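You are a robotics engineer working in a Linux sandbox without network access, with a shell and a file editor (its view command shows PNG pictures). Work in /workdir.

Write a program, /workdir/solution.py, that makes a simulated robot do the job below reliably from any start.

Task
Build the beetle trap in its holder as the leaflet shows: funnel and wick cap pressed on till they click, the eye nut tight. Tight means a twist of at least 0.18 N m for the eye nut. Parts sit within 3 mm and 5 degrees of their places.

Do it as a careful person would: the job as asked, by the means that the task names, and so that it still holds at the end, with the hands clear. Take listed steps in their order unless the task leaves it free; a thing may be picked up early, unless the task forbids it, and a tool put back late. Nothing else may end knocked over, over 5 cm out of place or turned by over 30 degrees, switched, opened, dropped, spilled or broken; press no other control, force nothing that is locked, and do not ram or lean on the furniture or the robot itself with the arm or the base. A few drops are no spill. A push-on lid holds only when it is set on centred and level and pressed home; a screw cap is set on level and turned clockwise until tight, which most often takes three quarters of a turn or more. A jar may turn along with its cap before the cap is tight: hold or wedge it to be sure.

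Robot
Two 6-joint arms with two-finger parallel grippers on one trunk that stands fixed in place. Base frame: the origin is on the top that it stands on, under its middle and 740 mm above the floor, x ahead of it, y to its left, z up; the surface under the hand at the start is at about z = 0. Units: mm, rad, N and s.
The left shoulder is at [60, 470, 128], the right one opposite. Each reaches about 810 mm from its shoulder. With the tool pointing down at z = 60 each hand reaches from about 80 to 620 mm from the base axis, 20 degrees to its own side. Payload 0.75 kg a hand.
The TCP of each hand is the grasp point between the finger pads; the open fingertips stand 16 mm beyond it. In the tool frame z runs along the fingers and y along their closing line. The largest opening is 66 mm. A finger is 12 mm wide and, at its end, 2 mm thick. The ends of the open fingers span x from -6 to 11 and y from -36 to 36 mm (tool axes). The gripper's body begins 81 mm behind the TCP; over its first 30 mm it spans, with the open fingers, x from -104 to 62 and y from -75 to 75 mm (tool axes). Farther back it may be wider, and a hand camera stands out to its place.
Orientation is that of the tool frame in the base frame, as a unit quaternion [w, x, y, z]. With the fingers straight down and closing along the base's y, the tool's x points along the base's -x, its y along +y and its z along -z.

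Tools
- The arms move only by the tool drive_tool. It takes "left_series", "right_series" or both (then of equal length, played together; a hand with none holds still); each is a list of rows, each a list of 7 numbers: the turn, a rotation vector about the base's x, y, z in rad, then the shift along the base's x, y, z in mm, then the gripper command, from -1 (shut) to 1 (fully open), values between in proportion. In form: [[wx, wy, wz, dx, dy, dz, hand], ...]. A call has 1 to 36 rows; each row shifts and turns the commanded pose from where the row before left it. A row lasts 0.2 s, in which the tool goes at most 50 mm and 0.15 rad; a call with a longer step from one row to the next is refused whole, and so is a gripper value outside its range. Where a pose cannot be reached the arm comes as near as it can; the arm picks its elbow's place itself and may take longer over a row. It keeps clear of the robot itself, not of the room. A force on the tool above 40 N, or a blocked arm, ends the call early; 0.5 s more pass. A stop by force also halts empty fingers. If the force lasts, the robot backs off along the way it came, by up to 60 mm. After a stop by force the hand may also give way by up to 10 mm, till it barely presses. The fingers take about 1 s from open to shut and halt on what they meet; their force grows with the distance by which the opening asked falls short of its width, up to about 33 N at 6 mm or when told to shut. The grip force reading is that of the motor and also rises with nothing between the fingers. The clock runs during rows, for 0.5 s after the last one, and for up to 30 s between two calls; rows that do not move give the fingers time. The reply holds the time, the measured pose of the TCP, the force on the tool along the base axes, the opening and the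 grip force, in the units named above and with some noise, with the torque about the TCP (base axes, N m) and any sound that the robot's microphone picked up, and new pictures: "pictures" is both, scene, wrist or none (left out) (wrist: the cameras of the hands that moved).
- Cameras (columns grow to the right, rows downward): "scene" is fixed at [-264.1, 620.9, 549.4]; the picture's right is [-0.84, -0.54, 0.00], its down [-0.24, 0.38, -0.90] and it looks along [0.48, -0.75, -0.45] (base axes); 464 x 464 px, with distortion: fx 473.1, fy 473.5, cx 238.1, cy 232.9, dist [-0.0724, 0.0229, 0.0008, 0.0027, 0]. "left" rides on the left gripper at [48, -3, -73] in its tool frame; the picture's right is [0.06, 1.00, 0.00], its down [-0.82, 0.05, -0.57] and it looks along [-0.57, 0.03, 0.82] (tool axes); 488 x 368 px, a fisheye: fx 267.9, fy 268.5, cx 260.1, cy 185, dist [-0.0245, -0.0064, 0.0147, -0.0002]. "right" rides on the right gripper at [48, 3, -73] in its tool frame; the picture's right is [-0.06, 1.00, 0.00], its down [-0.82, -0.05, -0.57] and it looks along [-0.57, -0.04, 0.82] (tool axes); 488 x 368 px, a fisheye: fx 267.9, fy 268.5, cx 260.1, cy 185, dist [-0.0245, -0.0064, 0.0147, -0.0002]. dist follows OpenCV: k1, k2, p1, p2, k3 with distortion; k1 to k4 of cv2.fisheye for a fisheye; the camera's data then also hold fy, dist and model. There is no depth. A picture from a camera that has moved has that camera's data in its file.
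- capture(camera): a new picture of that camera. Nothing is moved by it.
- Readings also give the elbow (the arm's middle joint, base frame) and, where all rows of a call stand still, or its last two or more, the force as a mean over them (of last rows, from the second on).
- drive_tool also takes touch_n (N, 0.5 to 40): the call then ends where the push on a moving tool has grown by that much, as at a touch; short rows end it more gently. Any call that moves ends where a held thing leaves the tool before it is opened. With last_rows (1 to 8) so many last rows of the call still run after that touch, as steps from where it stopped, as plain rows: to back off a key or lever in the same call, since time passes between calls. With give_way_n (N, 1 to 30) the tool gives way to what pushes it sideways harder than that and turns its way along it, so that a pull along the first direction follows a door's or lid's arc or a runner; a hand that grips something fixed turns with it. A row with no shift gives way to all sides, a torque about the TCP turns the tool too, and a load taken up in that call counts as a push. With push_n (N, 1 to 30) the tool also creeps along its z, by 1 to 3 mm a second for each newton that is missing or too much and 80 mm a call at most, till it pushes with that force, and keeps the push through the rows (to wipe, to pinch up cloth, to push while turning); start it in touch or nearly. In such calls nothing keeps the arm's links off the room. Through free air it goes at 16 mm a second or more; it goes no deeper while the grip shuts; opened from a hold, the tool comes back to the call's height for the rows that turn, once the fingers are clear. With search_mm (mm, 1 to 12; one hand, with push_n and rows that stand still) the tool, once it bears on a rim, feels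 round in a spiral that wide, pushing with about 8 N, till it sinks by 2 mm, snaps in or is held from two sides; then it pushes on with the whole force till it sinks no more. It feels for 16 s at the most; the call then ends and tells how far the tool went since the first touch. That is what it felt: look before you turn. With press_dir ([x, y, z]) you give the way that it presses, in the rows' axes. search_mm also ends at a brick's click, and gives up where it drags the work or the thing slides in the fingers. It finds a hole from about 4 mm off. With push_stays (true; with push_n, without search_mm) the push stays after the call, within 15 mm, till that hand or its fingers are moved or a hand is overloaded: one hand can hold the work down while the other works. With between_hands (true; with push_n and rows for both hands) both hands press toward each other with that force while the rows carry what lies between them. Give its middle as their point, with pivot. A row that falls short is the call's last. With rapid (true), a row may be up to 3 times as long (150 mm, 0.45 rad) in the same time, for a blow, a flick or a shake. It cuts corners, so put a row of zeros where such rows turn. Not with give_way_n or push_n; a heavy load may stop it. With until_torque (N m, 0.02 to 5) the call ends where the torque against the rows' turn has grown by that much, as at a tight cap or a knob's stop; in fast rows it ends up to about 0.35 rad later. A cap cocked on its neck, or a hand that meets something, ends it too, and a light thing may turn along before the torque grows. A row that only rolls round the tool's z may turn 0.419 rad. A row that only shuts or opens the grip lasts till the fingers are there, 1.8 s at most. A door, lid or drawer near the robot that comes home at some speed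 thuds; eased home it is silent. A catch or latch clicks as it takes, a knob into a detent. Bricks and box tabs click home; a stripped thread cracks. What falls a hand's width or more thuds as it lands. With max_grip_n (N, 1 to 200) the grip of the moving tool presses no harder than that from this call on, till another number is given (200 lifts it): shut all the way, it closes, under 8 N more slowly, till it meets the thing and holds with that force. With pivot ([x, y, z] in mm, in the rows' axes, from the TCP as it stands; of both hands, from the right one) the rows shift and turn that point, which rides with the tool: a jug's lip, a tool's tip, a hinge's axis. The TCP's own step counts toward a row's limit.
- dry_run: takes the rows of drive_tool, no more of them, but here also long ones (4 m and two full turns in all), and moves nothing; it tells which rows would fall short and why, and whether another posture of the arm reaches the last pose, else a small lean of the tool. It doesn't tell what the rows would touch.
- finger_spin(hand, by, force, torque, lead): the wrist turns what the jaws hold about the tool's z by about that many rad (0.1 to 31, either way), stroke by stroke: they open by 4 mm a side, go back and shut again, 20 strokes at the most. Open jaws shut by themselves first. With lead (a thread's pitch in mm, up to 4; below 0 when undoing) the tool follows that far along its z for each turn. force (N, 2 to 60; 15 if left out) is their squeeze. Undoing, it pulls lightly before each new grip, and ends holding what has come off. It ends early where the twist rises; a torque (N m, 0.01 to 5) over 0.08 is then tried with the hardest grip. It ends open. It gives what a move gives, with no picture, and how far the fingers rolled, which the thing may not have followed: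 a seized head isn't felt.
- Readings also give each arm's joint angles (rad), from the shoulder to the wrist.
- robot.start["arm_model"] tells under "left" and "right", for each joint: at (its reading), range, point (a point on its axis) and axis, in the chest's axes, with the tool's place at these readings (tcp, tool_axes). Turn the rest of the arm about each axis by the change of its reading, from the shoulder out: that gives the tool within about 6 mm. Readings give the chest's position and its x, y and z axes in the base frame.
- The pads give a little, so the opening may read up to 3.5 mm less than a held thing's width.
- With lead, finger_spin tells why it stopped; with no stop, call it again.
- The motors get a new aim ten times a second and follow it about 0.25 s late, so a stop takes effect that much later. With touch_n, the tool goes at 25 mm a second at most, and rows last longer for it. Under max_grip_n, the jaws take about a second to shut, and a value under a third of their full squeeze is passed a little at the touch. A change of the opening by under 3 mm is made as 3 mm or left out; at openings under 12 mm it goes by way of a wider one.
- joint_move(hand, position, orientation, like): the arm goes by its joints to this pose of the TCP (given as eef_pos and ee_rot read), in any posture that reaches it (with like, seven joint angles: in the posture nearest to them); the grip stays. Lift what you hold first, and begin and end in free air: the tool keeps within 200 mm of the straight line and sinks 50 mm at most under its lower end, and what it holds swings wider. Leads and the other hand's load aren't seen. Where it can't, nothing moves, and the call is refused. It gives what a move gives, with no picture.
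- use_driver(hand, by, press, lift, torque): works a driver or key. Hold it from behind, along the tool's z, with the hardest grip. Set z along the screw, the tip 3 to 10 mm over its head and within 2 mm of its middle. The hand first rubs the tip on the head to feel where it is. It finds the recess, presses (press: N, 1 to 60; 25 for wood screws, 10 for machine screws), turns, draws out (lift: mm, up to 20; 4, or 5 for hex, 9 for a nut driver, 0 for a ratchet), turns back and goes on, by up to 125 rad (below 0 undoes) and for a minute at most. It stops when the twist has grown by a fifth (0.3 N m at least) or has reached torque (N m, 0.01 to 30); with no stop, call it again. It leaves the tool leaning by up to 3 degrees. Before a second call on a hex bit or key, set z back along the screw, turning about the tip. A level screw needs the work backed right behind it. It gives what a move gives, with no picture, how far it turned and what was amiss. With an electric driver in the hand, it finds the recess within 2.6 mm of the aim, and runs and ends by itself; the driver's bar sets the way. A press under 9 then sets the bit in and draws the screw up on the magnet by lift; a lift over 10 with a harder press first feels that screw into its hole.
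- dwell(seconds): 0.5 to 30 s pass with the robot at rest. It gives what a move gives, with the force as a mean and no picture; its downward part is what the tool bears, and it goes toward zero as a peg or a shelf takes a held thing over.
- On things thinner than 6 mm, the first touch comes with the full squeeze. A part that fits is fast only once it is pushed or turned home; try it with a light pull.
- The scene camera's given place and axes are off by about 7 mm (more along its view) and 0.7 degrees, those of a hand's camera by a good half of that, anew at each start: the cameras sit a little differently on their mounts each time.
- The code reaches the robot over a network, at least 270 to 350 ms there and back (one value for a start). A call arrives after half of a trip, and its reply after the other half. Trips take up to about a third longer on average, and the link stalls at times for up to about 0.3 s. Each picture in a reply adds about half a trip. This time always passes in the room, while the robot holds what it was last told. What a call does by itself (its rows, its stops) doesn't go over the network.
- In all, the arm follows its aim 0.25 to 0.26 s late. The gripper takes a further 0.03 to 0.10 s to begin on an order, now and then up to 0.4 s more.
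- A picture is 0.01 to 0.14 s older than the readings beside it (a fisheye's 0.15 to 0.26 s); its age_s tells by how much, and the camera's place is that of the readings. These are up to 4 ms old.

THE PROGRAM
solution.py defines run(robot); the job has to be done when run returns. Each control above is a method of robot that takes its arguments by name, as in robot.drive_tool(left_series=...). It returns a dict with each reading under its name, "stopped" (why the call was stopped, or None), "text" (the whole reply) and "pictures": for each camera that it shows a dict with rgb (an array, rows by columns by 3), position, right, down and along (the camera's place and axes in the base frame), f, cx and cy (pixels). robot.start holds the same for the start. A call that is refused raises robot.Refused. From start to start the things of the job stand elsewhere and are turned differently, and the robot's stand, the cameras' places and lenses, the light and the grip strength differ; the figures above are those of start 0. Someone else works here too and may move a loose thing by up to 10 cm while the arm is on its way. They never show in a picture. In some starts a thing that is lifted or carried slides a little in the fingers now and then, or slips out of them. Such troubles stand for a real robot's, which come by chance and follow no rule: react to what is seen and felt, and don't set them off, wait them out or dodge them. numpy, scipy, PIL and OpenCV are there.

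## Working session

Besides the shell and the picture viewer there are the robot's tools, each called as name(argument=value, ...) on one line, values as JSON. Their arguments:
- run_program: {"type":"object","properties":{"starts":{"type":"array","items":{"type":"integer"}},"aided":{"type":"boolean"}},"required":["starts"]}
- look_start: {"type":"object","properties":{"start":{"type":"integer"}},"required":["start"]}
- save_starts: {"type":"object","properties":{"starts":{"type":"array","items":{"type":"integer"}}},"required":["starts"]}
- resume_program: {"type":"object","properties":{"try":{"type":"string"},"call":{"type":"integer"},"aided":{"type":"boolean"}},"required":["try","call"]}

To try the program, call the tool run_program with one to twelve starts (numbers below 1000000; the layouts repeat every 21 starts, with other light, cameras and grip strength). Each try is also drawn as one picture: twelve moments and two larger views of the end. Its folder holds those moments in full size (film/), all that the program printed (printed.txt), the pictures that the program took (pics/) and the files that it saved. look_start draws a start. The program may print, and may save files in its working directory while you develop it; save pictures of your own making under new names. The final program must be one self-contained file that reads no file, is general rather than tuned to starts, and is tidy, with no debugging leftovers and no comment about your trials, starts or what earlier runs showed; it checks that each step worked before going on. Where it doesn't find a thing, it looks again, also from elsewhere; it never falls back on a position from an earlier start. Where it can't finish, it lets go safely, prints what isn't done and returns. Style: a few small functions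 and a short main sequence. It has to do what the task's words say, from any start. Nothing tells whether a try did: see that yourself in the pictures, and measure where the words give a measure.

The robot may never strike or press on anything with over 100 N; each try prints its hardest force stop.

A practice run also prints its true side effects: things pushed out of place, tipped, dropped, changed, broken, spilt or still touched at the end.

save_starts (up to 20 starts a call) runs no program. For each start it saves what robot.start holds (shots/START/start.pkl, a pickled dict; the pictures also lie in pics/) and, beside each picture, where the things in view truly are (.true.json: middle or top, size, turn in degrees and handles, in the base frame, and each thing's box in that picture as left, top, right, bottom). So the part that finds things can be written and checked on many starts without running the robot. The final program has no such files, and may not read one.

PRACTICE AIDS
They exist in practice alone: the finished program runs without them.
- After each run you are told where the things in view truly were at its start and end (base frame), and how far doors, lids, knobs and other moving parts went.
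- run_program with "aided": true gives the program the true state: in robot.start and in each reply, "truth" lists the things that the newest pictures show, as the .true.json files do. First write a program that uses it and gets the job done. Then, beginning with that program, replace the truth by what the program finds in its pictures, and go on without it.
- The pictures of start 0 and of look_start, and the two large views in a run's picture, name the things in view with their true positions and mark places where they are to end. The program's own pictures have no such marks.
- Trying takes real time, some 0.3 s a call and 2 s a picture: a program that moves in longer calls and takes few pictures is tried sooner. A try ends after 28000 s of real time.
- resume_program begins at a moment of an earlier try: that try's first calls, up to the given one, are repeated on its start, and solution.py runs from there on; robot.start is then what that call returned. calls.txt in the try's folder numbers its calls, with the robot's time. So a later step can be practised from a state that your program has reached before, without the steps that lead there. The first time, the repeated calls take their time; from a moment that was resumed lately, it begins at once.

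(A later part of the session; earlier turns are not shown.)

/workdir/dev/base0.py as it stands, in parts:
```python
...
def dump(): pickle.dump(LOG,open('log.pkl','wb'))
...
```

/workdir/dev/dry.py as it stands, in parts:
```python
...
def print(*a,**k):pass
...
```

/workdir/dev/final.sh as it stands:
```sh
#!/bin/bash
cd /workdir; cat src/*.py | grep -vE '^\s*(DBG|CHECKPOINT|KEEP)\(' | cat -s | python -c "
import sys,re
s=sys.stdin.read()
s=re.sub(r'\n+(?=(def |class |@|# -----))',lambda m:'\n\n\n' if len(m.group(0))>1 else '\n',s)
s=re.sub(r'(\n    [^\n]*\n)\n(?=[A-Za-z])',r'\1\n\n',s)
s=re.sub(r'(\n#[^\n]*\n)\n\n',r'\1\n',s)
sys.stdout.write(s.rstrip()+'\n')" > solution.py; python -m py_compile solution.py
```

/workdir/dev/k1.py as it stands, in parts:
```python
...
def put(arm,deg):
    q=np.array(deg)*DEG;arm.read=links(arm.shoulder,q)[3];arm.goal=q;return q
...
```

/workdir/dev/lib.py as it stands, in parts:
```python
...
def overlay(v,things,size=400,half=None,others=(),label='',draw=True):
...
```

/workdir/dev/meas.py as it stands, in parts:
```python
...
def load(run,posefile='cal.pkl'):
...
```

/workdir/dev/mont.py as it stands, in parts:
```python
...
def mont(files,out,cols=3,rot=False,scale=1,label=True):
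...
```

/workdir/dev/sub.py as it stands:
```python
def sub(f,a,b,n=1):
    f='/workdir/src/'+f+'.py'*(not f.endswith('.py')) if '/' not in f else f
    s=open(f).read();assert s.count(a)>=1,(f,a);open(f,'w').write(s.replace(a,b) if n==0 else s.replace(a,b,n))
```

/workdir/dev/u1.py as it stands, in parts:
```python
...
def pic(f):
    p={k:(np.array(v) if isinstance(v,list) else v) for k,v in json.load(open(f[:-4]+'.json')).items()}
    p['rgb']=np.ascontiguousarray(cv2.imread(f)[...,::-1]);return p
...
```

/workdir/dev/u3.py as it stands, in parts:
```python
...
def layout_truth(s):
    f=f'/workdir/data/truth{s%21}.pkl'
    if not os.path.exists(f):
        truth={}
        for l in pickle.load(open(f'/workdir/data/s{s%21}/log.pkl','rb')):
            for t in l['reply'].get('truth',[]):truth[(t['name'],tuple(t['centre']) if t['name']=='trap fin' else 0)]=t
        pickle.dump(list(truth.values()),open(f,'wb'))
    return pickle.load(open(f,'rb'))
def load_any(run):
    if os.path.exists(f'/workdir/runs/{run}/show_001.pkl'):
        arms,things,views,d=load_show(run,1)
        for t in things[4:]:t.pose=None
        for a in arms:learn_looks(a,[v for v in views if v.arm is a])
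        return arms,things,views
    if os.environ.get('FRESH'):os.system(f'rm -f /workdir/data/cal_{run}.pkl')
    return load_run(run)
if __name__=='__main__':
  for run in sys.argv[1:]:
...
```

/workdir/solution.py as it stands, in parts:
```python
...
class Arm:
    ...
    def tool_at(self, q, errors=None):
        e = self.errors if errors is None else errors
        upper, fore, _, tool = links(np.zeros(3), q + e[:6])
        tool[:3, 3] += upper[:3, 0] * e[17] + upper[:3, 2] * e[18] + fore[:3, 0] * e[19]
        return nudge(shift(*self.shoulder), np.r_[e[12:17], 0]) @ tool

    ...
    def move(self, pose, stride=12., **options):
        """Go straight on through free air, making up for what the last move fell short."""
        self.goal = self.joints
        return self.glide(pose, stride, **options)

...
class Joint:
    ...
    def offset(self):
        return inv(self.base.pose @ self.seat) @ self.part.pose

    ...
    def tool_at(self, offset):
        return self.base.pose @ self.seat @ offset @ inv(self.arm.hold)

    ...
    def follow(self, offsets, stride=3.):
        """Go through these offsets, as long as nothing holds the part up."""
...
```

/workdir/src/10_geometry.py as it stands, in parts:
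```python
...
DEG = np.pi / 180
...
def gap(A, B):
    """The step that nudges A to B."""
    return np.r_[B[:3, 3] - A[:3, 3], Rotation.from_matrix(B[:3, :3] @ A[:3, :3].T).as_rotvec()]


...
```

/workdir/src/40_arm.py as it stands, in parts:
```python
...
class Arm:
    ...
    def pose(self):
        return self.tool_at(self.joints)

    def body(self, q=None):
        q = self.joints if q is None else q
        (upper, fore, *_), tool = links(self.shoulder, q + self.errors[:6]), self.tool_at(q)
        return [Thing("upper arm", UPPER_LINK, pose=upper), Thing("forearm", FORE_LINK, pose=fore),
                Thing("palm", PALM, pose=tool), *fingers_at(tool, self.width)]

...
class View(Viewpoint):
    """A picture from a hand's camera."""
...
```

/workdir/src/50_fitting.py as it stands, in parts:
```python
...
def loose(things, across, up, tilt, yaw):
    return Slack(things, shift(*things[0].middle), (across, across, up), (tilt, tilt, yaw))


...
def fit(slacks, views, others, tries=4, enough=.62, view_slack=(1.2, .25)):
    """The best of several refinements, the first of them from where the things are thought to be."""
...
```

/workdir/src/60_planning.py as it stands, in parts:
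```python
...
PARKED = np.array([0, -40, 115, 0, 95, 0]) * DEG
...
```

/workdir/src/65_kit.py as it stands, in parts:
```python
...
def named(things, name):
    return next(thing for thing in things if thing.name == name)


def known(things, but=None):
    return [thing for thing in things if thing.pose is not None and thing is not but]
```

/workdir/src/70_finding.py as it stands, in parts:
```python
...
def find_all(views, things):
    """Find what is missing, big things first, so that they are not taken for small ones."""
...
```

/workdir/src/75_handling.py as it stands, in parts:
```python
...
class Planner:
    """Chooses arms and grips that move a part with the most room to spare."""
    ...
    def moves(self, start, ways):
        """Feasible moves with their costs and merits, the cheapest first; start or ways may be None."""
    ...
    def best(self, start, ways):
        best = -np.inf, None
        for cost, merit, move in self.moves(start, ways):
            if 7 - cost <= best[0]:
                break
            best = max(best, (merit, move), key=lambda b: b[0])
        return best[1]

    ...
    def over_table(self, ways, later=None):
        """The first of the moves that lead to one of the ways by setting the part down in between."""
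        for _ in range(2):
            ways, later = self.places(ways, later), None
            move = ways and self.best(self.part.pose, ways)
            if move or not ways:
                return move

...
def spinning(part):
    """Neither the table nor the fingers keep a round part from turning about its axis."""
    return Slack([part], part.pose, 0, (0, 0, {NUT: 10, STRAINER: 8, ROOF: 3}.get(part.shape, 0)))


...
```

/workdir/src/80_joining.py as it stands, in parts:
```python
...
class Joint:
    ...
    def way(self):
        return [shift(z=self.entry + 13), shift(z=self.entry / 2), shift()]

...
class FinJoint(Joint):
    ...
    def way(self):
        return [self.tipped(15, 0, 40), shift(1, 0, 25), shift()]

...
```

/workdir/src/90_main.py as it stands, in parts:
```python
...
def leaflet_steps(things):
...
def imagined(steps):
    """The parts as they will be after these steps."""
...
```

```bash
cd /workdir; sed -n '/CHECKPOINT jar/,/CHECKPOINT strainer/p' runs/063_start129/dbg.txt | awk '{n=substr($1,2)+0} (n>104&&n<135)||n>210' | cut -c1-150; echo; grep -h "" runs/0{49,50,63}_*/dbg.txt | awk '/CHECKPOINT jar/{p=1} /CHECKPOINT strainer/{p=0} p&&/press/{print $4,$5,$6}' | tr '\n' ' '
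```

```text
c105 follow [0.0 0.0 74.0] [-0.4 -0.6 0.0 -0.2 0.1 -0.2]
c106 follow [0.0 0.0 71.0] [0.0 0.7 0.5 0.0 -0.0 -0.3]
c107 follow [0.0 0.0 68.0] [-1.0 0.2 1.2 -0.0 0.2 -0.4]
c108 follow [0.0 0.0 58.0] [1.1 0.4 -1.7 0.0 -0.2 0.3]
c109 follow [0.0 0.0 48.0] [-0.1 0.2 -0.2 -0.1 0.2 0.2]
c110 follow [0.0 0.0 38.0] [-1.3 -0.4 5.7 -0.2 0.5 0.1]
c114 #7 sight strainer 71 75 [0.0 -0.3 0.2 -0.2 -0.7 0.1] E<1 -2 1 t0 y-1> E<1 -2 -1 t0 y-1> 0s
c114 measured strainer [-0.8 -0.3 43.7 -0.6 0.5 0.2]
c123 #8 sight strainer 62 75 [-0.1 0.4 -0.4 0.0 1.0 0.2] E<1 -2 -0 t1 y-0> E<2 -2 -0 t0 y-0> 3s
c123 measured strainer [0.3 0.5 77.3 0.5 -0.0 -0.8]
c124 follow [0.0 0.0 74.0] [0.3 -0.5 -2.8 0.4 -0.1 0.0]
c125 follow [0.0 0.0 71.0] [0.5 -0.5 -1.6 0.3 -0.2 0.1]
c126 follow [0.0 0.0 68.0] [0.3 0.6 0.2 0.2 -0.1 0.0]
c127 follow [0.0 0.0 58.0] [0.4 0.5 -0.8 -0.1 0.0 0.2]
c128 follow [0.0 0.0 48.0] [-0.2 0.6 -1.7 -0.0 0.0 -0.2]
c129 follow [0.0 0.0 38.0] [0.3 0.9 0.3 -0.0 -0.1 -0.4]
c130 follow [0.0 0.0 28.0] [-1.1 -0.5 2.3 -0.3 0.4 -0.2]
c131 follow [0.0 0.0 18.0] [-1.1 -0.8 4.6 -0.1 0.4 0.3]
c211 follow [0.0 0.0 74.0] [-0.8 1.2 0.1 -0.1 -0.2 -0.2]
c212 follow [0.0 0.0 71.0] [0.1 0.2 -0.7 -0.2 0.2 -0.4]
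c213 follow [0.0 0.0 68.0] [-1.4 -0.9 4.4 0.1 0.5 -0.1]
c214 follow [0.0 0.0 58.0] [0.9 -0.7 -0.7 0.3 -0.1 0.2]
c215 follow [0.0 0.0 48.0] [1.6 -0.3 -2.4 0.2 -0.2 0.1]
c216 follow [0.0 0.0 38.0] [-0.1 0.5 0.1 0.1 -0.0 0.1]
c217 follow [0.0 0.0 28.0] [0.5 -1.0 -1.1 -0.4 -0.0 -0.1]
c218 follow [0.0 0.0 18.0] [-0.2 -0.5 4.4 -0.4 0.1 -0.0]
c219 follow [0.0 0.0 8.0] [-0.2 0.4 0.6 -0.1 0.2 -0.1]
c220 press 4 [-0.6 0.7 2.5 0.2 0.2 0.0] [-2.3 7.2 7.6]
c221 relaxed [-0.7 0.8 2.4 0.2 0.2 0.0] [-2.0 6.8 6.7]
c227 #19 check strainer 59 67 [-0.6 -1.1 -1.4 0.9 -0.1 -0.2] E<1 -2 -1 t0 y0> E<0 -3 -1 t0 y-0> 3s
c227 measured strainer [-0.9 0.7 0.8 -0.3 -0.2 0.2]
c227 CHECKPOINT strainer t=586 real=826 cpu=133

[2.0 0.4 2.3 [0.0 0.2 1.5 [0.5 -0.1 1.1 [0.3 -0.3 1.8 [-0.7 -0.1 1.5 [0.1 -0.4 0.9 [-0.3 -0.6 0.5 [0.1 2.2 1.2 [-1.2 -0.1 2.1 [-0.2 0.9 1.2 [0.8 -0.2 0.8 [0.3 0.3 1.1 [0.2 -1.6 0.2 [-0.5 0.6 0.9 [-0.7 0.4 0.7 [-0.4 0.6 0.8 [0.6 1.1 1.2 [-0.1 0.1 0.5 [0.2 -1.6 0.6 [2.8 -1.1 0.2 [-0.5 0.5 0.9 [-1.0 -0.7 0.8 [-0.4 -1.4 1.3 [-0.7 0.5 0.2 [2.2 1.9 3.7 [0.6 -0.1 1.0 [0.5 0.4 1.7 [-0.6 0.7 2.5 [0.7 0.4 0.7 [-0.8 -1.7 0.4 [-0.2 0.2 0.4 
```

```bash
cd /workdir/dev; grep -n "follow(" ../src/*.py | cut -c1-160; python - <<'E'
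from sub import sub
sub('80_joining','''    def follow(self, offsets, stride=3.):
        """Go through these offsets, as long as nothing holds the part up."""''','''    def follow(self, offsets, lag=4.5):
        """Go through these offsets, as long as nothing holds the part up by more than the lag."""''')
sub('80_joining','self.arm.move(self.tool_at(offset), stride) and','self.arm.move(self.tool_at(offset), 3.) and')
sub('80_joining','self.offset[2, 3] - 4.5, self.entry','self.offset[2, 3] - lag, self.entry')
sub('80_joining','np.arange(self.entry - 17, 2, -10)]))','np.arange(self.entry - 17, 2, -10)], 8.))')
E
cd ..; dev/final.sh; awk 'length>120' solution.py; grep -nE "DBG|CHECKPOINT|KEEP|truth|open\(" solution.py; cp solution.py /tmp/final_v3.py
```

```text
../src/80_joining.py:97:    def follow(self, offsets, stride=3.):
../src/80_joining.py:110:        return (self.follow([shift(z=height) @ miss for height in heights])
../src/80_joining.py:111:                and self.follow([shift(z=height) for height in np.arange(self.entry - 17, 2, -10)]))
../src/80_joining.py:190:        if not self.follow([self.tipped(out, y, 38) for out in (11.5, 9.5, 7.5)]):
../src/80_joining.py:195:        return self.follow([shift(.5, 0, 18) @ swung, shift(z=13) @ swung, shift(z=9.5) @ swung, shift(z=1) @ swung])
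../src/80_joining.py:216:        if not self.follow([shift(x, y, height) for height in (40.5, 37.5, 34.5, 24.5)]):
../src/80_joining.py:219:            self.follow([shift(z=height) @ about(Z_AXIS, twist) for height in (20.5, 16.5)])
../src/80_joining.py:221:            if self.follow([shift(z=height) @ about(Z_AXIS, twist) for height in (16, 5)]):
```

run_program(starts=[212,213,214,215,216,217,218,219,220,221,222,223])

```text
start 212: the program ran to its end; ended at 1657 s after 537 calls; force stops 0; side effects: none; picture: runs/064_start212/film.png
truly, at the start (base frame, mm): catch jar middle [173.0, -130.0, 38.0], turned 69.0 degrees; drain strainer middle [359.0, 244.0, 29.0], turned -9.0 degrees; trap fin middle [331.0, 122.0, 70.0], turned 2.0 degrees; trap fin middle [332.0, 77.0, 70.0], turned 2.0 degrees; trap fin middle [334.0, 32.0, 70.0], turned 2.0 degrees; trap fin middle [335.0, -13.0, 70.0], turned 2.0 degrees; trap roof middle [304.0, -524.0, 12.0], turned -41.0 degrees; lure vial middle [105.0, -19.0, 30.0], turned -98.0 degrees; trap funnel middle [290.0, -310.0, 99.0], turned -90.0 degrees; eye nut middle [467.0, -288.0, 8.0], turned 42.0 degrees; wick cap middle [163.0, -321.0, 10.0], turned 110.0 degrees
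truly, at the end (base frame, mm): catch jar middle [290.0, -140.0, 46.0], turned 89.0 degrees; drain strainer middle [291.0, -139.0, 41.0], turned 89.0 degrees; trap fin middle [290.0, -180.0, 179.0], turned -91.0 degrees; trap fin middle [250.0, -139.0, 179.0], turned 179.0 degrees; trap fin middle [291.0, -100.0, 179.0], turned 89.0 degrees; trap fin middle [330.0, -141.0, 179.0], turned -1.0 degrees; trap roof middle [290.0, -140.0, 247.0], turned -92.0 degrees; lure vial middle [259.0, -169.0, 237.0], turned 75.0 degrees; trap funnel middle [290.0, -140.0, 174.0], turned 179.0 degrees; eye nut middle [290.0, -140.0, 284.0], turned 157.0 degrees; wick cap middle [259.0, -169.0, 267.0], turned 89.0 degrees
The trap is built.

start 213: the program ran to its end; ended at 1814 s after 603 calls; force stops 0; side effects: none; picture: runs/064_start213/film.png
truly, at the start (base frame, mm): catch jar middle [138.0, 282.0, 38.0], turned 58.0 degrees; drain strainer middle [403.0, 235.0, 29.0], turned 92.0 degrees; trap fin middle [308.0, 230.0, 70.0], turned -3.0 degrees; trap fin middle [306.0, 185.0, 70.0], turned -3.0 degrees; trap fin middle [304.0, 140.0, 70.0], turned -3.0 degrees; trap fin middle [302.0, 95.0, 70.0], turned -3.0 degrees; trap roof middle [288.0, -394.0, 12.0], turned 100.0 degrees; lure vial middle [372.0, 0.0, 30.0], turned -58.0 degrees; trap funnel middle [152.0, -46.0, 77.0], turned 151.0 degrees; eye nut middle [408.0, -200.0, 8.0], turned 133.0 degrees; wick cap middle [152.0, -349.0, 10.0], turned 2.0 degrees; fin rack middle [281.0, 163.0, 22.0], turned -93.0 degrees; trap leaflet middle [576.0, 77.0, 133.0], turned -91.0 degrees
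truly, at the end (base frame, mm): catch jar middle [290.0, -40.0, 46.0], turned 0.0 degrees; trap fin middle [288.0, -80.0, 180.0], turned -91.0 degrees; trap fin middle [249.0, -40.0, 180.0], turned 179.0 degrees; trap fin middle [290.0, -1.0, 180.0], turned 88.0 degrees; trap fin middle [329.0, -41.0, 180.0], turned -1.0 degrees; trap roof middle [290.0, -40.0, 248.0], turned -92.0 degrees; lure vial middle [258.0, -70.0, 238.0], turned 16.0 degrees; trap funnel middle [289.0, -40.0, 175.0], turned 179.0 degrees; eye nut middle [289.0, -40.0, 286.0], turned 169.0 degrees; wick cap middle [258.0, -70.0, 268.0], turned 177.0 degrees; fin rack middle [281.0, 163.0, 22.0], turned -93.0 degrees
the nut does not show on the stud; trying again
The trap is built.

start 214: the program ran to its end; ended at 1690 s after 536 calls; force stops 0; side effects: none; picture: runs/064_start214/film.png
truly, at the start (base frame, mm): catch jar middle [150.0, -62.0, 38.0], turned -49.0 degrees; drain strainer middle [391.0, -234.0, 29.0], turned 94.0 degrees; trap fin middle [308.0, 172.0, 70.0], turned -27.0 degrees; trap fin middle [287.0, 132.0, 70.0], turned -27.0 degrees; trap fin middle [267.0, 91.0, 70.0], turned -27.0 degrees; trap fin middle [247.0, 51.0, 70.0], turned -27.0 degrees; trap roof middle [356.0, -613.0, 12.0], turned 30.0 degrees; lure vial middle [409.0, 54.0, 30.0], turned -53.0 degrees; trap funnel middle [16.0, -216.0, 77.0], turned 156.0 degrees; eye nut middle [331.0, -328.0, 8.0], turned 71.0 degrees; wick cap middle [409.0, -359.0, 10.0], turned 132.0 degrees; fin rack middle [256.0, 122.0, 22.0], turned -117.0 degrees; trap leaflet middle [589.0, -197.0, 133.0], turned -100.0 degrees
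truly, at the end (base frame, mm): catch jar middle [291.0, -139.0, 46.0], turned 0.0 degrees; trap fin middle [290.0, -178.0, 179.0], turned -90.0 degrees; trap fin middle [251.0, -139.0, 179.0], turned -180.0 degrees; trap fin middle [291.0, -100.0, 179.0], turned 90.0 degrees; trap fin middle [331.0, -140.0, 179.0], turned 0.0 degrees; trap roof middle [290.0, -140.0, 247.0], turned -90.0 degrees; lure vial middle [261.0, -169.0, 237.0], turned -75.0 degrees; trap funnel middle [291.0, -139.0, 174.0], turned -90.0 degrees; eye nut middle [291.0, -139.0, 284.0], turned -167.0 degrees; wick cap middle [261.0, -169.0, 267.0], turned 62.0 degrees; fin rack middle [256.0, 122.0, 22.0], turned -117.0 degrees
The trap is built.

start 215: the program ran to its end; ended at 2511 s after 826 calls; force stops 0; side effects: none; picture: runs/064_start215/film.png
truly, at the start (base frame, mm): catch jar middle [108.0, -156.0, 38.0], turned -155.0 degrees; drain strainer middle [103.0, -69.0, 29.0], turned -78.0 degrees; trap fin middle [327.0, 184.0, 70.0], turned -12.0 degrees; trap fin middle [317.0, 141.0, 70.0], turned -12.0 degrees; trap fin middle [308.0, 97.0, 70.0], turned -12.0 degrees; trap fin middle [298.0, 53.0, 70.0], turned -12.0 degrees; trap roof middle [323.0, -400.0, 12.0], turned 81.0 degrees; lure vial middle [166.0, 108.0, 30.0], turned -24.0 degrees; trap funnel middle [403.0, -207.0, 77.0], turned -74.0 degrees; eye nut middle [145.0, -239.0, 8.0], turned -17.0 degrees; wick cap middle [234.0, -599.0, 10.0], turned -23.0 degrees
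truly, at the end (base frame, mm): catch jar middle [290.0, -140.0, 46.0], turned -89.0 degrees; trap fin middle [292.0, -179.0, 179.0], turned -88.0 degrees; trap fin middle [250.0, -140.0, 179.0], turned -179.0 degrees; trap fin middle [290.0, -100.0, 179.0], turned 91.0 degrees; trap fin middle [330.0, -139.0, 179.0], turned 1.0 degrees; trap roof middle [290.0, -140.0, 247.0], turned -90.0 degrees; lure vial middle [260.0, -170.0, 237.0], turned -77.0 degrees; trap funnel middle [290.0, -140.0, 174.0], turned -179.0 degrees; eye nut middle [290.0, -140.0, 284.0], turned -166.0 degrees; wick cap middle [260.0, -170.0, 267.0], turned 119.0 degrees; fin rack middle [289.0, 124.0, 22.0], turned -102.0 degrees
the vial does not go in; trying again
the vial does not go in; trying again
The trap is built.

start 216: the program ran to its end; ended at 1699 s after 550 calls; force stops 0; side effects: none; picture: runs/064_start216/film.png
truly, at the start (base frame, mm): catch jar middle [166.0, -38.0, 38.0], turned 152.0 degrees; drain strainer middle [437.0, -287.0, 29.0], turned 54.0 degrees; trap fin middle [337.0, 169.0, 70.0], turned 23.0 degrees; trap fin middle [355.0, 128.0, 70.0], turned 23.0 degrees; trap fin middle [372.0, 86.0, 70.0], turned 23.0 degrees; trap fin middle [389.0, 45.0, 70.0], turned 23.0 degrees; trap roof middle [367.0, -545.0, 12.0], turned -119.0 degrees; lure vial middle [454.0, -176.0, 30.0], turned -136.0 degrees; trap funnel middle [169.0, -208.0, 77.0], turned 144.0 degrees; eye nut middle [170.0, -325.0, 8.0], turned -142.0 degrees; wick cap middle [193.0, -566.0, 10.0], turned 110.0 degrees; trap leaflet middle [617.0, -174.0, 133.0], turned -95.0 degrees; fin rack middle [341.0, 98.0, 22.0], turned -67.0 degrees
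truly, at the end (base frame, mm): catch jar middle [290.0, -140.0, 46.0], turned 89.0 degrees; trap fin middle [291.0, -180.0, 179.0], turned -90.0 degrees; trap fin middle [250.0, -139.0, 179.0], turned 180.0 degrees; trap fin middle [291.0, -100.0, 179.0], turned 90.0 degrees; trap fin middle [330.0, -139.0, 179.0], turned 0.0 degrees; trap roof middle [290.0, -140.0, 247.0], turned -90.0 degrees; lure vial middle [260.0, -169.0, 237.0], turned -46.0 degrees; trap funnel middle [290.0, -140.0, 174.0], turned 180.0 degrees; eye nut middle [290.0, -140.0, 284.0], turned -171.0 degrees; wick cap middle [260.0, -169.0, 267.0], turned 158.0 degrees
The trap is built.

start 217: the program ran to its end; ended at 1249 s after 398 calls; force stops 0; side effects: none; picture: runs/064_start217/film.png
truly, at the start (base frame, mm): catch jar middle [405.0, 216.0, 38.0], turned -41.0 degrees; drain strainer middle [354.0, -201.0, 29.0], turned -22.0 degrees; trap fin middle [183.0, 207.0, 70.0], turned -12.0 degrees; trap fin middle [174.0, 162.0, 70.0], turned -12.0 degrees; trap fin middle [165.0, 118.0, 70.0], turned -12.0 degrees; trap fin middle [156.0, 74.0, 70.0], turned -12.0 degrees; trap roof middle [362.0, -457.0, 12.0], turned 93.0 degrees; lure vial middle [288.0, 104.0, 30.0], turned 103.0 degrees; trap funnel middle [229.0, -210.0, 77.0], turned 7.0 degrees; eye nut middle [369.0, -71.0, 8.0], turned 172.0 degrees; wick cap middle [185.0, -103.0, 10.0], turned 69.0 degrees; fin rack middle [146.0, 145.0, 22.0], turned -102.0 degrees; trap leaflet middle [601.0, -154.0, 133.0], turned -86.0 degrees
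truly, at the end (base frame, mm): catch jar middle [290.0, -39.0, 46.0], turned 0.0 degrees; drain strainer middle [290.0, -40.0, 41.0], turned 180.0 degrees; trap fin middle [290.0, -78.0, 179.0], turned -90.0 degrees; trap fin middle [250.0, -39.0, 179.0], turned -180.0 degrees; trap fin middle [290.0, 0.0, 179.0], turned 89.0 degrees; trap fin middle [330.0, -40.0, 179.0], turned 0.0 degrees; trap roof middle [291.0, -39.0, 247.0], turned -91.0 degrees; lure vial middle [288.0, 104.0, 30.0], turned 103.0 degrees; trap funnel middle [290.0, -39.0, 174.0], turned -90.0 degrees; eye nut middle [369.0, -71.0, 8.0], turned 172.0 degrees; wick cap middle [185.0, -103.0, 10.0], turned 69.0 degrees; fin rack middle [146.0, 145.0, 22.0], turned -102.0 degrees
no hand can bring the nut to its place; trying again
the nut has shifted; trying again
no hand can bring the nut to its place
no hand can bring the nut to its place; trying again
no hand can bring the nut to its place; trying again
no hand can bring the nut to its place; trying again
no hand can bring the nut to its place; trying again
no hand can bring the nut to its place; trying again
no hand can bring the nut to its place; trying again
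no hand can bring the nut to its place; trying again
no hand can bring the nut to its place
Stopped: giving up
Not fitted: nut, vial, cap

start 218: the program ran to its end; ended at 1728 s after 535 calls; force stops 0; side effects: none; picture: runs/064_start218/film.png
truly, at the start (base frame, mm): catch jar middle [423.0, -53.0, 38.0], turned 56.0 degrees; drain strainer middle [410.0, 157.0, 29.0], turned -168.0 degrees; trap fin middle [241.0, 197.0, 70.0], turned 15.0 degrees; trap fin middle [252.0, 154.0, 70.0], turned 15.0 degrees; trap fin middle [264.0, 110.0, 70.0], turned 15.0 degrees; trap fin middle [275.0, 67.0, 70.0], turned 15.0 degrees; trap roof middle [340.0, -486.0, 12.0], turned -162.0 degrees; lure vial middle [156.0, -83.0, 30.0], turned -160.0 degrees; trap funnel middle [197.0, -283.0, 77.0], turned -76.0 degrees; eye nut middle [51.0, -299.0, 8.0], turned 80.0 degrees; wick cap middle [181.0, -400.0, 10.0], turned 101.0 degrees; trap leaflet middle [609.0, -192.0, 133.0], turned -100.0 degrees
truly, at the end (base frame, mm): catch jar middle [290.0, -140.0, 46.0], turned 89.0 degrees; trap fin middle [289.0, -180.0, 179.0], turned -91.0 degrees; trap fin middle [250.0, -139.0, 179.0], turned 179.0 degrees; trap fin middle [291.0, -101.0, 179.0], turned 89.0 degrees; trap fin middle [330.0, -141.0, 179.0], turned -1.0 degrees; trap roof middle [290.0, -140.0, 247.0], turned -91.0 degrees; lure vial middle [260.0, -169.0, 237.0], turned 69.0 degrees; trap funnel middle [290.0, -140.0, 174.0], turned -1.0 degrees; eye nut middle [290.0, -140.0, 284.0], turned 71.0 degrees; wick cap middle [260.0, -169.0, 267.0], turned -72.0 degrees; fin rack middle [235.0, 127.0, 22.0], turned -75.0 degrees
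The trap is built.

start 219: the program ran to its end; ended at 1681 s after 538 calls; force stops 0; side effects: none; picture: runs/064_start219/film.png
truly, at the start (base frame, mm): catch jar middle [190.0, -19.0, 38.0], turned -56.0 degrees; drain strainer middle [429.0, -190.0, 29.0], turned -130.0 degrees; trap fin middle [432.0, 126.0, 70.0], turned -34.0 degrees; trap fin middle [408.0, 89.0, 70.0], turned -34.0 degrees; trap fin middle [383.0, 51.0, 70.0], turned -34.0 degrees; trap fin middle [358.0, 14.0, 70.0], turned -34.0 degrees; trap roof middle [261.0, -488.0, 12.0], turned 71.0 degrees; lure vial middle [144.0, 227.0, 30.0], turned 122.0 degrees; trap funnel middle [106.0, -222.0, 77.0], turned 3.0 degrees; eye nut middle [268.0, -320.0, 8.0], turned 0.0 degrees; wick cap middle [234.0, -237.0, 10.0], turned 151.0 degrees; fin rack middle [375.0, 83.0, 22.0], turned -124.0 degrees; trap leaflet middle [639.0, -139.0, 133.0], turned -78.0 degrees
truly, at the end (base frame, mm): catch jar middle [291.0, -139.0, 46.0], turned -90.0 degrees; drain strainer middle [292.0, -140.0, 41.0], turned -180.0 degrees; trap fin middle [290.0, -179.0, 179.0], turned -90.0 degrees; trap fin middle [251.0, -139.0, 179.0], turned 180.0 degrees; trap fin middle [291.0, -100.0, 179.0], turned 90.0 degrees; trap fin middle [331.0, -140.0, 179.0], turned -1.0 degrees; trap roof middle [291.0, -139.0, 247.0], turned -91.0 degrees; lure vial middle [260.0, -168.0, 237.0], turned 39.0 degrees; trap funnel middle [291.0, -139.0, 174.0], turned 0.0 degrees; eye nut middle [291.0, -139.0, 284.0], turned 43.0 degrees; wick cap middle [260.0, -168.0, 267.0], turned 34.0 degrees
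The trap is built.

start 220: the program ran to its end; ended at 1171 s after 392 calls; force stops 0; side effects: none; picture: runs/064_start220/film.png
truly, at the start (base frame, mm): catch jar middle [403.0, 284.0, 38.0], turned 170.0 degrees; drain strainer middle [182.0, -33.0, 29.0], turned 134.0 degrees; trap fin middle [203.0, 228.0, 70.0], turned -11.0 degrees; trap fin middle [195.0, 183.0, 70.0], turned -11.0 degrees; trap fin middle [187.0, 139.0, 70.0], turned -11.0 degrees; trap fin middle [178.0, 95.0, 70.0], turned -11.0 degrees; trap roof middle [333.0, -397.0, 12.0], turned -74.0 degrees; lure vial middle [274.0, -47.0, 38.0], turned 29.0 degrees; trap funnel middle [248.0, -158.0, 78.0], turned 165.0 degrees; eye nut middle [111.0, -331.0, 8.0], turned -114.0 degrees; fin rack middle [167.0, 166.0, 22.0], turned -101.0 degrees; trap leaflet middle [613.0, -19.0, 133.0], turned -86.0 degrees
truly, at the end (base frame, mm): catch jar middle [290.0, -40.0, 46.0], turned -89.0 degrees; trap fin middle [291.0, -79.0, 179.0], turned -88.0 degrees; trap fin middle [250.0, -41.0, 179.0], turned -178.0 degrees; trap fin middle [289.0, 0.0, 179.0], turned 91.0 degrees; trap fin middle [330.0, -39.0, 179.0], turned 2.0 degrees; trap roof middle [291.0, -40.0, 247.0], turned -88.0 degrees; lure vial middle [137.0, -280.0, 30.0], turned -78.0 degrees; trap funnel middle [290.0, -40.0, 174.0], turned -88.0 degrees; eye nut middle [111.0, -331.0, 8.0], turned -114.0 degrees; wick cap middle [166.0, -184.0, 10.0], turned 132.0 degrees; fin rack middle [167.0, 166.0, 22.0], turned -100.0 degrees
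the nut has shifted; trying again
no hand can bring the nut to its place; trying again
no hand can bring the nut to its place; trying again
no hand can bring the nut to its place; trying again
no hand can bring the nut to its place; trying again
no hand can bring the nut to its place; trying again
no hand can bring the nut to its place; trying again
no hand can bring the nut to its place
Stopped: giving up
Not fitted: nut, vial, cap

start 221: the program ran to its end; ended at 1739 s after 552 calls; force stops 0; side effects: none; picture: runs/064_start221/film.png
truly, at the start (base frame, mm): catch jar middle [320.0, -213.0, 38.0], turned -121.0 degrees; drain strainer middle [333.0, -43.0, 29.0], turned 116.0 degrees; trap fin middle [71.0, 256.0, 70.0], turned 19.0 degrees; trap fin middle [86.0, 214.0, 70.0], turned 19.0 degrees; trap fin middle [101.0, 172.0, 70.0], turned 19.0 degrees; trap fin middle [115.0, 129.0, 70.0], turned 19.0 degrees; trap roof middle [402.0, -478.0, 12.0], turned 161.0 degrees; lure vial middle [173.0, 24.0, 30.0], turned -137.0 degrees; trap funnel middle [87.0, -159.0, 99.0], turned -88.0 degrees; eye nut middle [112.0, -311.0, 8.0], turned -111.0 degrees; wick cap middle [151.0, -609.0, 10.0], turned 42.0 degrees; trap leaflet middle [495.0, -28.0, 133.0], turned -90.0 degrees; fin rack middle [71.0, 185.0, 22.0], turned -71.0 degrees
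truly, at the end (base frame, mm): catch jar middle [190.0, -140.0, 46.0], turned -91.0 degrees; trap fin middle [190.0, -180.0, 179.0], turned -91.0 degrees; trap fin middle [150.0, -139.0, 179.0], turned 180.0 degrees; trap fin middle [191.0, -100.0, 179.0], turned 89.0 degrees; trap fin middle [230.0, -140.0, 179.0], turned -1.0 degrees; trap roof middle [190.0, -140.0, 247.0], turned -92.0 degrees; lure vial middle [160.0, -168.0, 237.0], turned -153.0 degrees; trap funnel middle [190.0, -140.0, 174.0], turned 180.0 degrees; eye nut middle [190.0, -140.0, 284.0], turned 101.0 degrees; wick cap middle [160.0, -168.0, 267.0], turned 154.0 degrees; fin rack middle [70.0, 185.0, 22.0], turned -71.0 degrees
the hand missed the nut; trying again
The trap is built.

start 222: the program ran to its end; ended at 1716 s after 547 calls; force stops 0; side effects: none; picture: runs/064_start222/film.png
truly, at the start (base frame, mm): catch jar middle [171.0, -14.0, 38.0], turned -132.0 degrees; drain strainer middle [358.0, -42.0, 29.0], turned -78.0 degrees; trap fin middle [292.0, 236.0, 70.0], turned 1.0 degrees; trap fin middle [293.0, 191.0, 70.0], turned 1.0 degrees; trap fin middle [294.0, 146.0, 70.0], turned 1.0 degrees; trap fin middle [295.0, 101.0, 70.0], turned 1.0 degrees; trap roof middle [257.0, -511.0, 12.0], turned -175.0 degrees; lure vial middle [162.0, 126.0, 30.0], turned 93.0 degrees; trap funnel middle [317.0, -256.0, 77.0], turned -29.0 degrees; eye nut middle [91.0, -50.0, 8.0], turned 2.0 degrees; wick cap middle [104.0, -354.0, 10.0], turned 86.0 degrees; fin rack middle [270.0, 168.0, 22.0], turned -89.0 degrees; trap leaflet middle [514.0, -193.0, 133.0], turned -90.0 degrees
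truly, at the end (base frame, mm): catch jar middle [191.0, -139.0, 46.0], turned 180.0 degrees; trap fin middle [190.0, -179.0, 179.0], turned -90.0 degrees; trap fin middle [151.0, -139.0, 179.0], turned 180.0 degrees; trap fin middle [191.0, -100.0, 179.0], turned 89.0 degrees; trap fin middle [229.0, -140.0, 179.0], turned 0.0 degrees; trap roof middle [190.0, -139.0, 247.0], turned -92.0 degrees; lure vial middle [160.0, -168.0, 237.0], turned -99.0 degrees; trap funnel middle [191.0, -139.0, 174.0], turned 0.0 degrees; eye nut middle [191.0, -139.0, 284.0], turned 39.0 degrees; wick cap middle [160.0, -168.0, 267.0], turned 114.0 degrees; fin rack middle [270.0, 169.0, 22.0], turned -89.0 degrees; trap leaflet middle [514.0, -193.0, 133.0], turned -90.0 degrees
The trap is built.

start 223: the program ran to its end; ended at 1828 s after 576 calls; force stops 0; side effects: none; picture: runs/064_start223/film.png
truly, at the start (base frame, mm): catch jar middle [216.0, -6.0, 38.0], turned -110.0 degrees; drain strainer middle [172.0, 75.0, 29.0], turned -157.0 degrees; trap fin middle [398.0, 209.0, 70.0], turned 20.0 degrees; trap fin middle [413.0, 166.0, 70.0], turned 20.0 degrees; trap fin middle [428.0, 124.0, 70.0], turned 20.0 degrees; trap fin middle [443.0, 81.0, 70.0], turned 20.0 degrees; trap roof middle [360.0, -620.0, 12.0], turned -17.0 degrees; lure vial middle [294.0, -34.0, 30.0], turned -57.0 degrees; trap funnel middle [69.0, -239.0, 77.0], turned 126.0 degrees; eye nut middle [223.0, -489.0, 8.0], turned -5.0 degrees; wick cap middle [313.0, -397.0, 10.0], turned 97.0 degrees; trap leaflet middle [616.0, -219.0, 133.0], turned -104.0 degrees
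truly, at the end (base frame, mm): catch jar middle [290.0, -140.0, 46.0], turned -91.0 degrees; trap fin middle [290.0, -180.0, 179.0], turned -91.0 degrees; trap fin middle [251.0, -140.0, 179.0], turned 179.0 degrees; trap fin middle [291.0, -101.0, 179.0], turned 90.0 degrees; trap fin middle [330.0, -141.0, 179.0], turned -1.0 degrees; trap roof middle [291.0, -140.0, 247.0], turned -92.0 degrees; lure vial middle [259.0, -168.0, 237.0], turned -53.0 degrees; trap funnel middle [290.0, -140.0, 174.0], turned 179.0 degrees; eye nut middle [290.0, -140.0, 284.0], turned 73.0 degrees; wick cap middle [259.0, -168.0, 267.0], turned -63.0 degrees
the cap was not between the fingers; trying again
The trap is built.
```

save_starts(starts=[213,215,217,220])

```text
shots/213: start.pkl, pics/000_scene.true.json, pics/000_right.true.json, pics/000_left.true.json
shots/215: start.pkl, pics/000_scene.true.json, pics/000_right.true.json, pics/000_left.true.json
shots/217: start.pkl, pics/000_scene.true.json, pics/000_right.true.json, pics/000_left.true.json
shots/220: start.pkl, pics/000_scene.true.json, pics/000_right.true.json, pics/000_left.true.json
```

```bash
cd /workdir; cmp solution.py /tmp/final_v3.py && echo same; ls runs/064_start220/pics/*.png | tail -4; ls runs/064_start217/pics/*.png | sed -n 27,36p; grep -h "recheck nut" runs/0{46,48,49,50,63}_*/dbg.txt | cut -d' ' -f5-11 | tr '\n' ';'
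```

```text
same
runs/064_start220/pics/423_right.png
runs/064_start220/pics/431_right.png
runs/064_start220/pics/433_left.png
runs/064_start220/pics/437_right.png
runs/064_start217/pics/072_right.png
runs/064_start217/pics/075_right.png
runs/064_start217/pics/081_left.png
runs/064_start217/pics/089_left.png
runs/064_start217/pics/099_left.png
runs/064_start217/pics/102_right.png
runs/064_start217/pics/106_right.png
runs/064_start217/pics/118_left.png
runs/064_start217/pics/120_right.png
runs/064_start217/pics/124_right.png
72 [3.1 -2.5 -0.6 0.1 0.1 -1.2];71 [-1.3 0.8 -1.2 -8.1 -9.0 3.3];72 [0.5 -0.3 -0.3 -0.3 2.4 1.6];68 [1.1 -0.1 -0.3 0.0 -1.9 -0.2];80 [-0.2 0.9 -0.4 0.2 -0.4 -0.5];83 [3.9 0.5 -0.9 9.3 7.5 0.5];63 [0.2 0.7 -0.5 0.1 -0.4 -1.3];69 [-0.6 0.7 -0.3 -0.9 -0.5 1.8];73 [-0.9 -0.4 -0.1 0.1 -0.0 1.1];68 [-0.3 0.5 -0.4 -0.1 -0.1 -1.6];70 [1.2 -0.6 -0.6 0.2 -1.1 0.6];64 [0.7 0.7 -0.1 -0.3 -1.3 1.3];70 [-0.9 -2.3 -0.6 16.6 3.7 -0.8];72 [0.6 -0.6 -0.6 -0.1 2.8 -0.8];79 [1.2 -1.2 -0.6 -0.5 0.4 -0.9];76 [0.2 0.6 -0.4 0.2 0.6 1.5];79 [2.2 -1.3 -0.7 -0.4 0.2 -1.2];80 [-0.2 1.1 -0.5 -0.5 -0.4 0.5];73 [1.0 -0.1 -0.4 0.0 -1.3 -0.4];75 [0.6 -0.5 -0.5 -0.1 0.7 0.2];61 [0.8 0.1 -1.1 -18.3 10.3 -8.2];76 [-2.0 2.1 -0.4 0.3 -0.7 -0.7];77 [-1.9 0.2 -0.5 0.1 -0.0 -0.2];72 [1.0 -0.3 -0.2 16.9 -3.4 -6.1];68 [0.7 -0.3 -0.5 -13.2 -0.5 4.0];68 [-0.4 -0.6 -0.2 0.9 0.0 -0.0];62 [-0.1 1.1 -1.1 -20.0 -9.9 -1.3];82 [0.3 1.5 0.3 18.1 10.7 5.8];36 [0.2 -1.1 0.0 0.2 -0.1 -4.5];66 [-0.7 -0.9 -0.2 0.7 -0.2 -0.3];75 [-2.1 4.8 -1.4 -13.7 10.1 2.4];72 [0.9 -0.4 -0.5 -0.2 -1.1 -0.8];77 [1.5 -1.3 -0.8 -0.4 0.4 -1.3];63 [0.2 -0.1 -0.8 8.1 9.6 -3.2];81 [0.3 1.6 -0.5 -1.0 -0.7 1.1];67 [0.0 0.0 -0.7 0.9 -0.9 -0.9];81 [0.3 0.7 0.0 -0.2 -0.3 -0.3];64 [1.9 -2.5 0.3 -15.8 -2.9 -9.7];77 [-2.0 -0.1 -0.8 -0.0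 -0.2 0.1];72 [0.0 0.6 -0.5 -1.7 -4.2 0.8];80 [2.3 -0.4 -0.5 -0.6 0.3 -1.8];78 [-1.7 0.4 -0.3 0.0 0.0 -0.1];79 [0.3 -0.2 -0.5 0.2 -0.7 -0.4];57 [0.9 0.7 -1.3 -19.2 11.5 -8.0];75 [-2.0 1.6 -0.5 0.3 -0.8 -0.6];79 [-0.4 1.3 0.1 0.2 -0.9 1.0];78 [1.8 3.0 -1.8 -5.6 17.5 -0.1];74 [0.5 0.7 0.1 2.7 -1.5 -0.7];75 [-0.9 2.1 -0.1 0.2 -0.0 -2.0];61 [0.1 0.3 -0.3 0.2 -0.2 -0.8];73 [1.3 0.3 -1.0 -14.4 4.0 -4.2];70 [0.4 0.6 -0.5 -1.1 0.4 -0.9];62 [-0.8 -0.9 -0.7 16.0 -6.6 5.8];73 [1.7 0.9 -0.1 -11.5 3.7 -4.6];76 [2.3 -1.6 0.0 -4.0 1.7 -0.8];64 [0.7 0.8 -0.4 0.2 -1.3 1.1];70 [-0.9 2.3 -1.7 -10.4 -14.3 0.3];69 [0.5 -1.1 -0.7 10.2 0.3 -1.3];71 [2.7 -2.2 -0.8 0.3 -0.1 -0.3];77 [-0.0 0.3 -0.1 -0.5 -0.1 0.4];69 [6.8 6.7 -2.1 -17.2 -3.0 -0.7];80 [-0.1 0.8 -0.2 0.1 -0.9 0.3];77 [-0.2 -3.5 -0.6 8.2 14.8 -0.3];73 [0.3 2.0 0.1 0.2 0.2 1.1];79 [2.5 -0.9 -0.7 -0.4 0.4 -1.7];65 [0.1 0.4 -0.4 3.3 4.6 -3.7];
```

```bash
cd /workdir/dev; export OMP_NUM_THREADS=1 OPENBLAS_NUM_THREADS=1; cat > u9.py <<'E'
from u3 import *
from k1 import put
def found_world(run):
    arms,things,views=load_any(run);f=f'/workdir/data/found_{run}.pkl'
    if not os.path.exists(f):
        find_all(views,things);pickle.dump({t.name:t.pose for t in things},open(f,'wb'))
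    P=pickle.load(open(f,'rb'))
    for t in things:t.pose=P[t.name]
    for a in arms:put(a,PARKED/DEG);a.width=66
    return arms,things,views
def gname(part,g):
    i=[k for k,x in enumerate(part.grips) if x is g][0];z=g.pose[:3,2];y=g.pose[:3,1]
    return 'g%d(w%.0f lean%.0f az%.0f c%.0f)'%(i,g.width,np.arccos(-z[2])/DEG,np.arctan2(y[1],y[0])/DEG,g.cost)
if __name__=='__main__':
  for run in sys.argv[1:]:
    arms,things,views=found_world(run);steps=leaflet_steps(things);nut=named(things,'nut')
    print(run,nut.pose[:3,3],nut.pose[:3,2],'spin',np.arcsin(nut.pose[2,0])/DEG,[ (t['tilt'],t['size']) for t in layout_truth(int(run[9:])) if t['name']=='eye nut'])
    P=Planner(arms,nut);print(' now',[(m.arm.side[0],gname(nut,m.grip),round(me+c,1)) for c,me,m in P.moves(nut.pose,None)])
    with imagined(steps[:8]):
        P=Planner(arms,nut);ways=steps[8].ways
        print(' later',[(m.arm.side[0],gname(nut,m.grip),round(me+c,1)) for c,me,m in P.moves(nut.pose,None)])
        t=time.time();m=P.best(nut.pose,ways);print(' direct',m and gname(nut,m.grip),time.time()-t)
        for k in range(3):
            t=time.time();m=P.over_table(ways);print(' over',m and (gname(nut,m.grip),m.way[-1][:3,3]),time.time()-t,flush=True)
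E
echo 064_start217 064_start220 | xargs -P2 -n1 sh -c 'python u9.py $0 > /tmp/$0.txt'; cat /tmp/064_start217.txt /tmp/064_start220.txt | sed 's/np.float64//g'
```

```text
064_start217 [360.52 -94.86  13.88] [ 0.17  0.96 -0.24] spin 0.04348569462103578 [(104, [35.0, 20.0, 51.0])]
 now [('l', 'g167(w6 lean76 az-0 c6)', (3.1))]
 later []
 direct None 22.660552263259888
 over None 18.181877374649048
 over None 19.27730131149292
 over None 18.981154680252075
064_start220 [ 135.44 -341.28   14.07] [-0.9   0.37 -0.23] spin -0.20411033700814044 [(104, [35.0, 20.0, 51.0])]
 now [('r', 'g127(w20 lean100 az-160 c3)', (3.9)), ('r', 'g150(w20 lean100 az20 c3)', (3.5)), ('r', 'g128(w20 lean110 az-160 c3)', (3.9)), ('r', 'g149(w20 lean110 az20 c3)', (3.3)), ('r', 'g126(w20 lean90 az-160 c3)', (3.2)), ('r', 'g151(w20 lean90 az20 c3)', (3.1)), ('r', 'g129(w20 lean120 az-160 c3)', (3.5)), ('r', 'g148(w20 lean120 az20 c3)', (2.6)), ('r', 'g125(w20 lean80 az-160 c3)', (2.7)), ('r', 'g152(w20 lean80 az20 c3)', (2.8)), ('r', 'g124(w20 lean70 az-160 c3)', (2.4)), ('r', 'g153(w20 lean70 az20 c3)', (2.7)), ('r', 'g123(w20 lean60 az-160 c3)', (1.8)), ('r', 'g167(w6 lean76 az-0 c6)', (1.6))]
 later [('r', 'g127(w20 lean100 az-160 c3)', (3.9)), ('r', 'g150(w20 lean100 az20 c3)', (3.5)), ('r', 'g128(w20 lean110 az-160 c3)', (3.9)), ('r', 'g149(w20 lean110 az20 c3)', (3.3)), ('r', 'g126(w20 lean90 az-160 c3)', (3.2)), ('r', 'g151(w20 lean90 az20 c3)', (3.1)), ('r', 'g129(w20 lean120 az-160 c3)', (3.5)), ('r', 'g148(w20 lean120 az20 c3)', (2.6)), ('r', 'g125(w20 lean80 az-160 c3)', (2.7)), ('r', 'g152(w20 lean80 az20 c3)', (2.8)), ('r', 'g124(w20 lean70 az-160 c3)', (2.4)), ('r', 'g153(w20 lean70 az20 c3)', (2.7)), ('r', 'g123(w20 lean60 az-160 c3)', (1.8)), ('r', 'g167(w6 lean76 az-0 c6)', (1.6))]
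 direct g152(w20 lean80 az20 c3) 24.087517023086548
 over ('g128(w20 lean110 az-160 c3)', array([ 153.73, -262.22,   14.15])) 10.588924646377563
 over ('g128(w20 lean110 az-160 c3)', array([ 124.83, -247.04,   14.15])) 9.51218295097351
 over ('g128(w20 lean110 az-160 c3)', array([ 315.31, -337.42,   14.15])) 9.408415079116821
```

```bash
cd /workdir/dev; export OMP_NUM_THREADS=1 OPENBLAS_NUM_THREADS=1; cat > v1.py <<'E'
from u9 import *
from u1 import pic
ims=[]
for run,f in(('064_start220','437_right'),('064_start217','081_left')):
    arms,things,views=found_world(run);nut=named(things,'nut');a=arms['right' in f]
    v=View(a,pic(f'/workdir/runs/{run}/pics/{f}.png'),a.other.body());home=nut.pose
    ims.append(overlay(v,[nut],300,70,label='survey'))
    for sl in([loose([nut],4,.7,.7,6),spinning(nut)],[loose([nut],4,.7,.7,8)]):
        for k in range(3):
            r=fit(sl,[v],known(things),8,view_slack=(.2,.05));print(run,'%.2f %.1f'%(r.support[nut],r.score),gap(home,r.poses[nut])*[1,1,1,57,57,57])
        nut.pose=r.poses[nut];ims.append(overlay(v,[nut],300,70));nut.pose=home
    ims.append(cv2.resize(v.rgb[::-1,::-1,::-1],(398,300)))
mont(ims,'/workdir/m.png',4)
E
python v1.py
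```

```text
064_start220 0.61 19.4 [-0.27 -0.25 -0.82 18.72 -7.93  5.44]
064_start220 0.60 19.0 [-0.24 -0.26 -0.78 18.5  -7.85  5.39]
064_start220 0.61 19.5 [-0.25 -0.23 -0.81 18.99 -8.04  5.42]
064_start220 0.58 18.6 [-0.58 -0.5  -0.34  0.06  0.05 -3.37]
064_start220 0.58 18.6 [-0.58 -0.5  -0.34  0.06  0.05 -3.37]
064_start220 0.58 18.6 [-0.58 -0.5  -0.34  0.06  0.05 -3.37]
064_start217 0.68 26.0 [  0.09  -0.54  -0.34  -3.29 -16.06   7.42]
064_start217 0.68 26.0 [  0.09  -0.54  -0.34  -3.29 -16.06   7.42]
064_start217 0.68 26.0 [  0.09  -0.54  -0.34  -3.29 -16.06   7.42]
064_start217 0.62 21.6 [-0.33 -0.19 -0.23  0.02 -0.06 -0.2 ]
064_start217 0.62 21.6 [-0.33 -0.19 -0.23  0.02 -0.06 -0.2 ]
064_start217 0.62 21.6 [-0.33 -0.19 -0.23  0.02 -0.06 -0.2 ]
```

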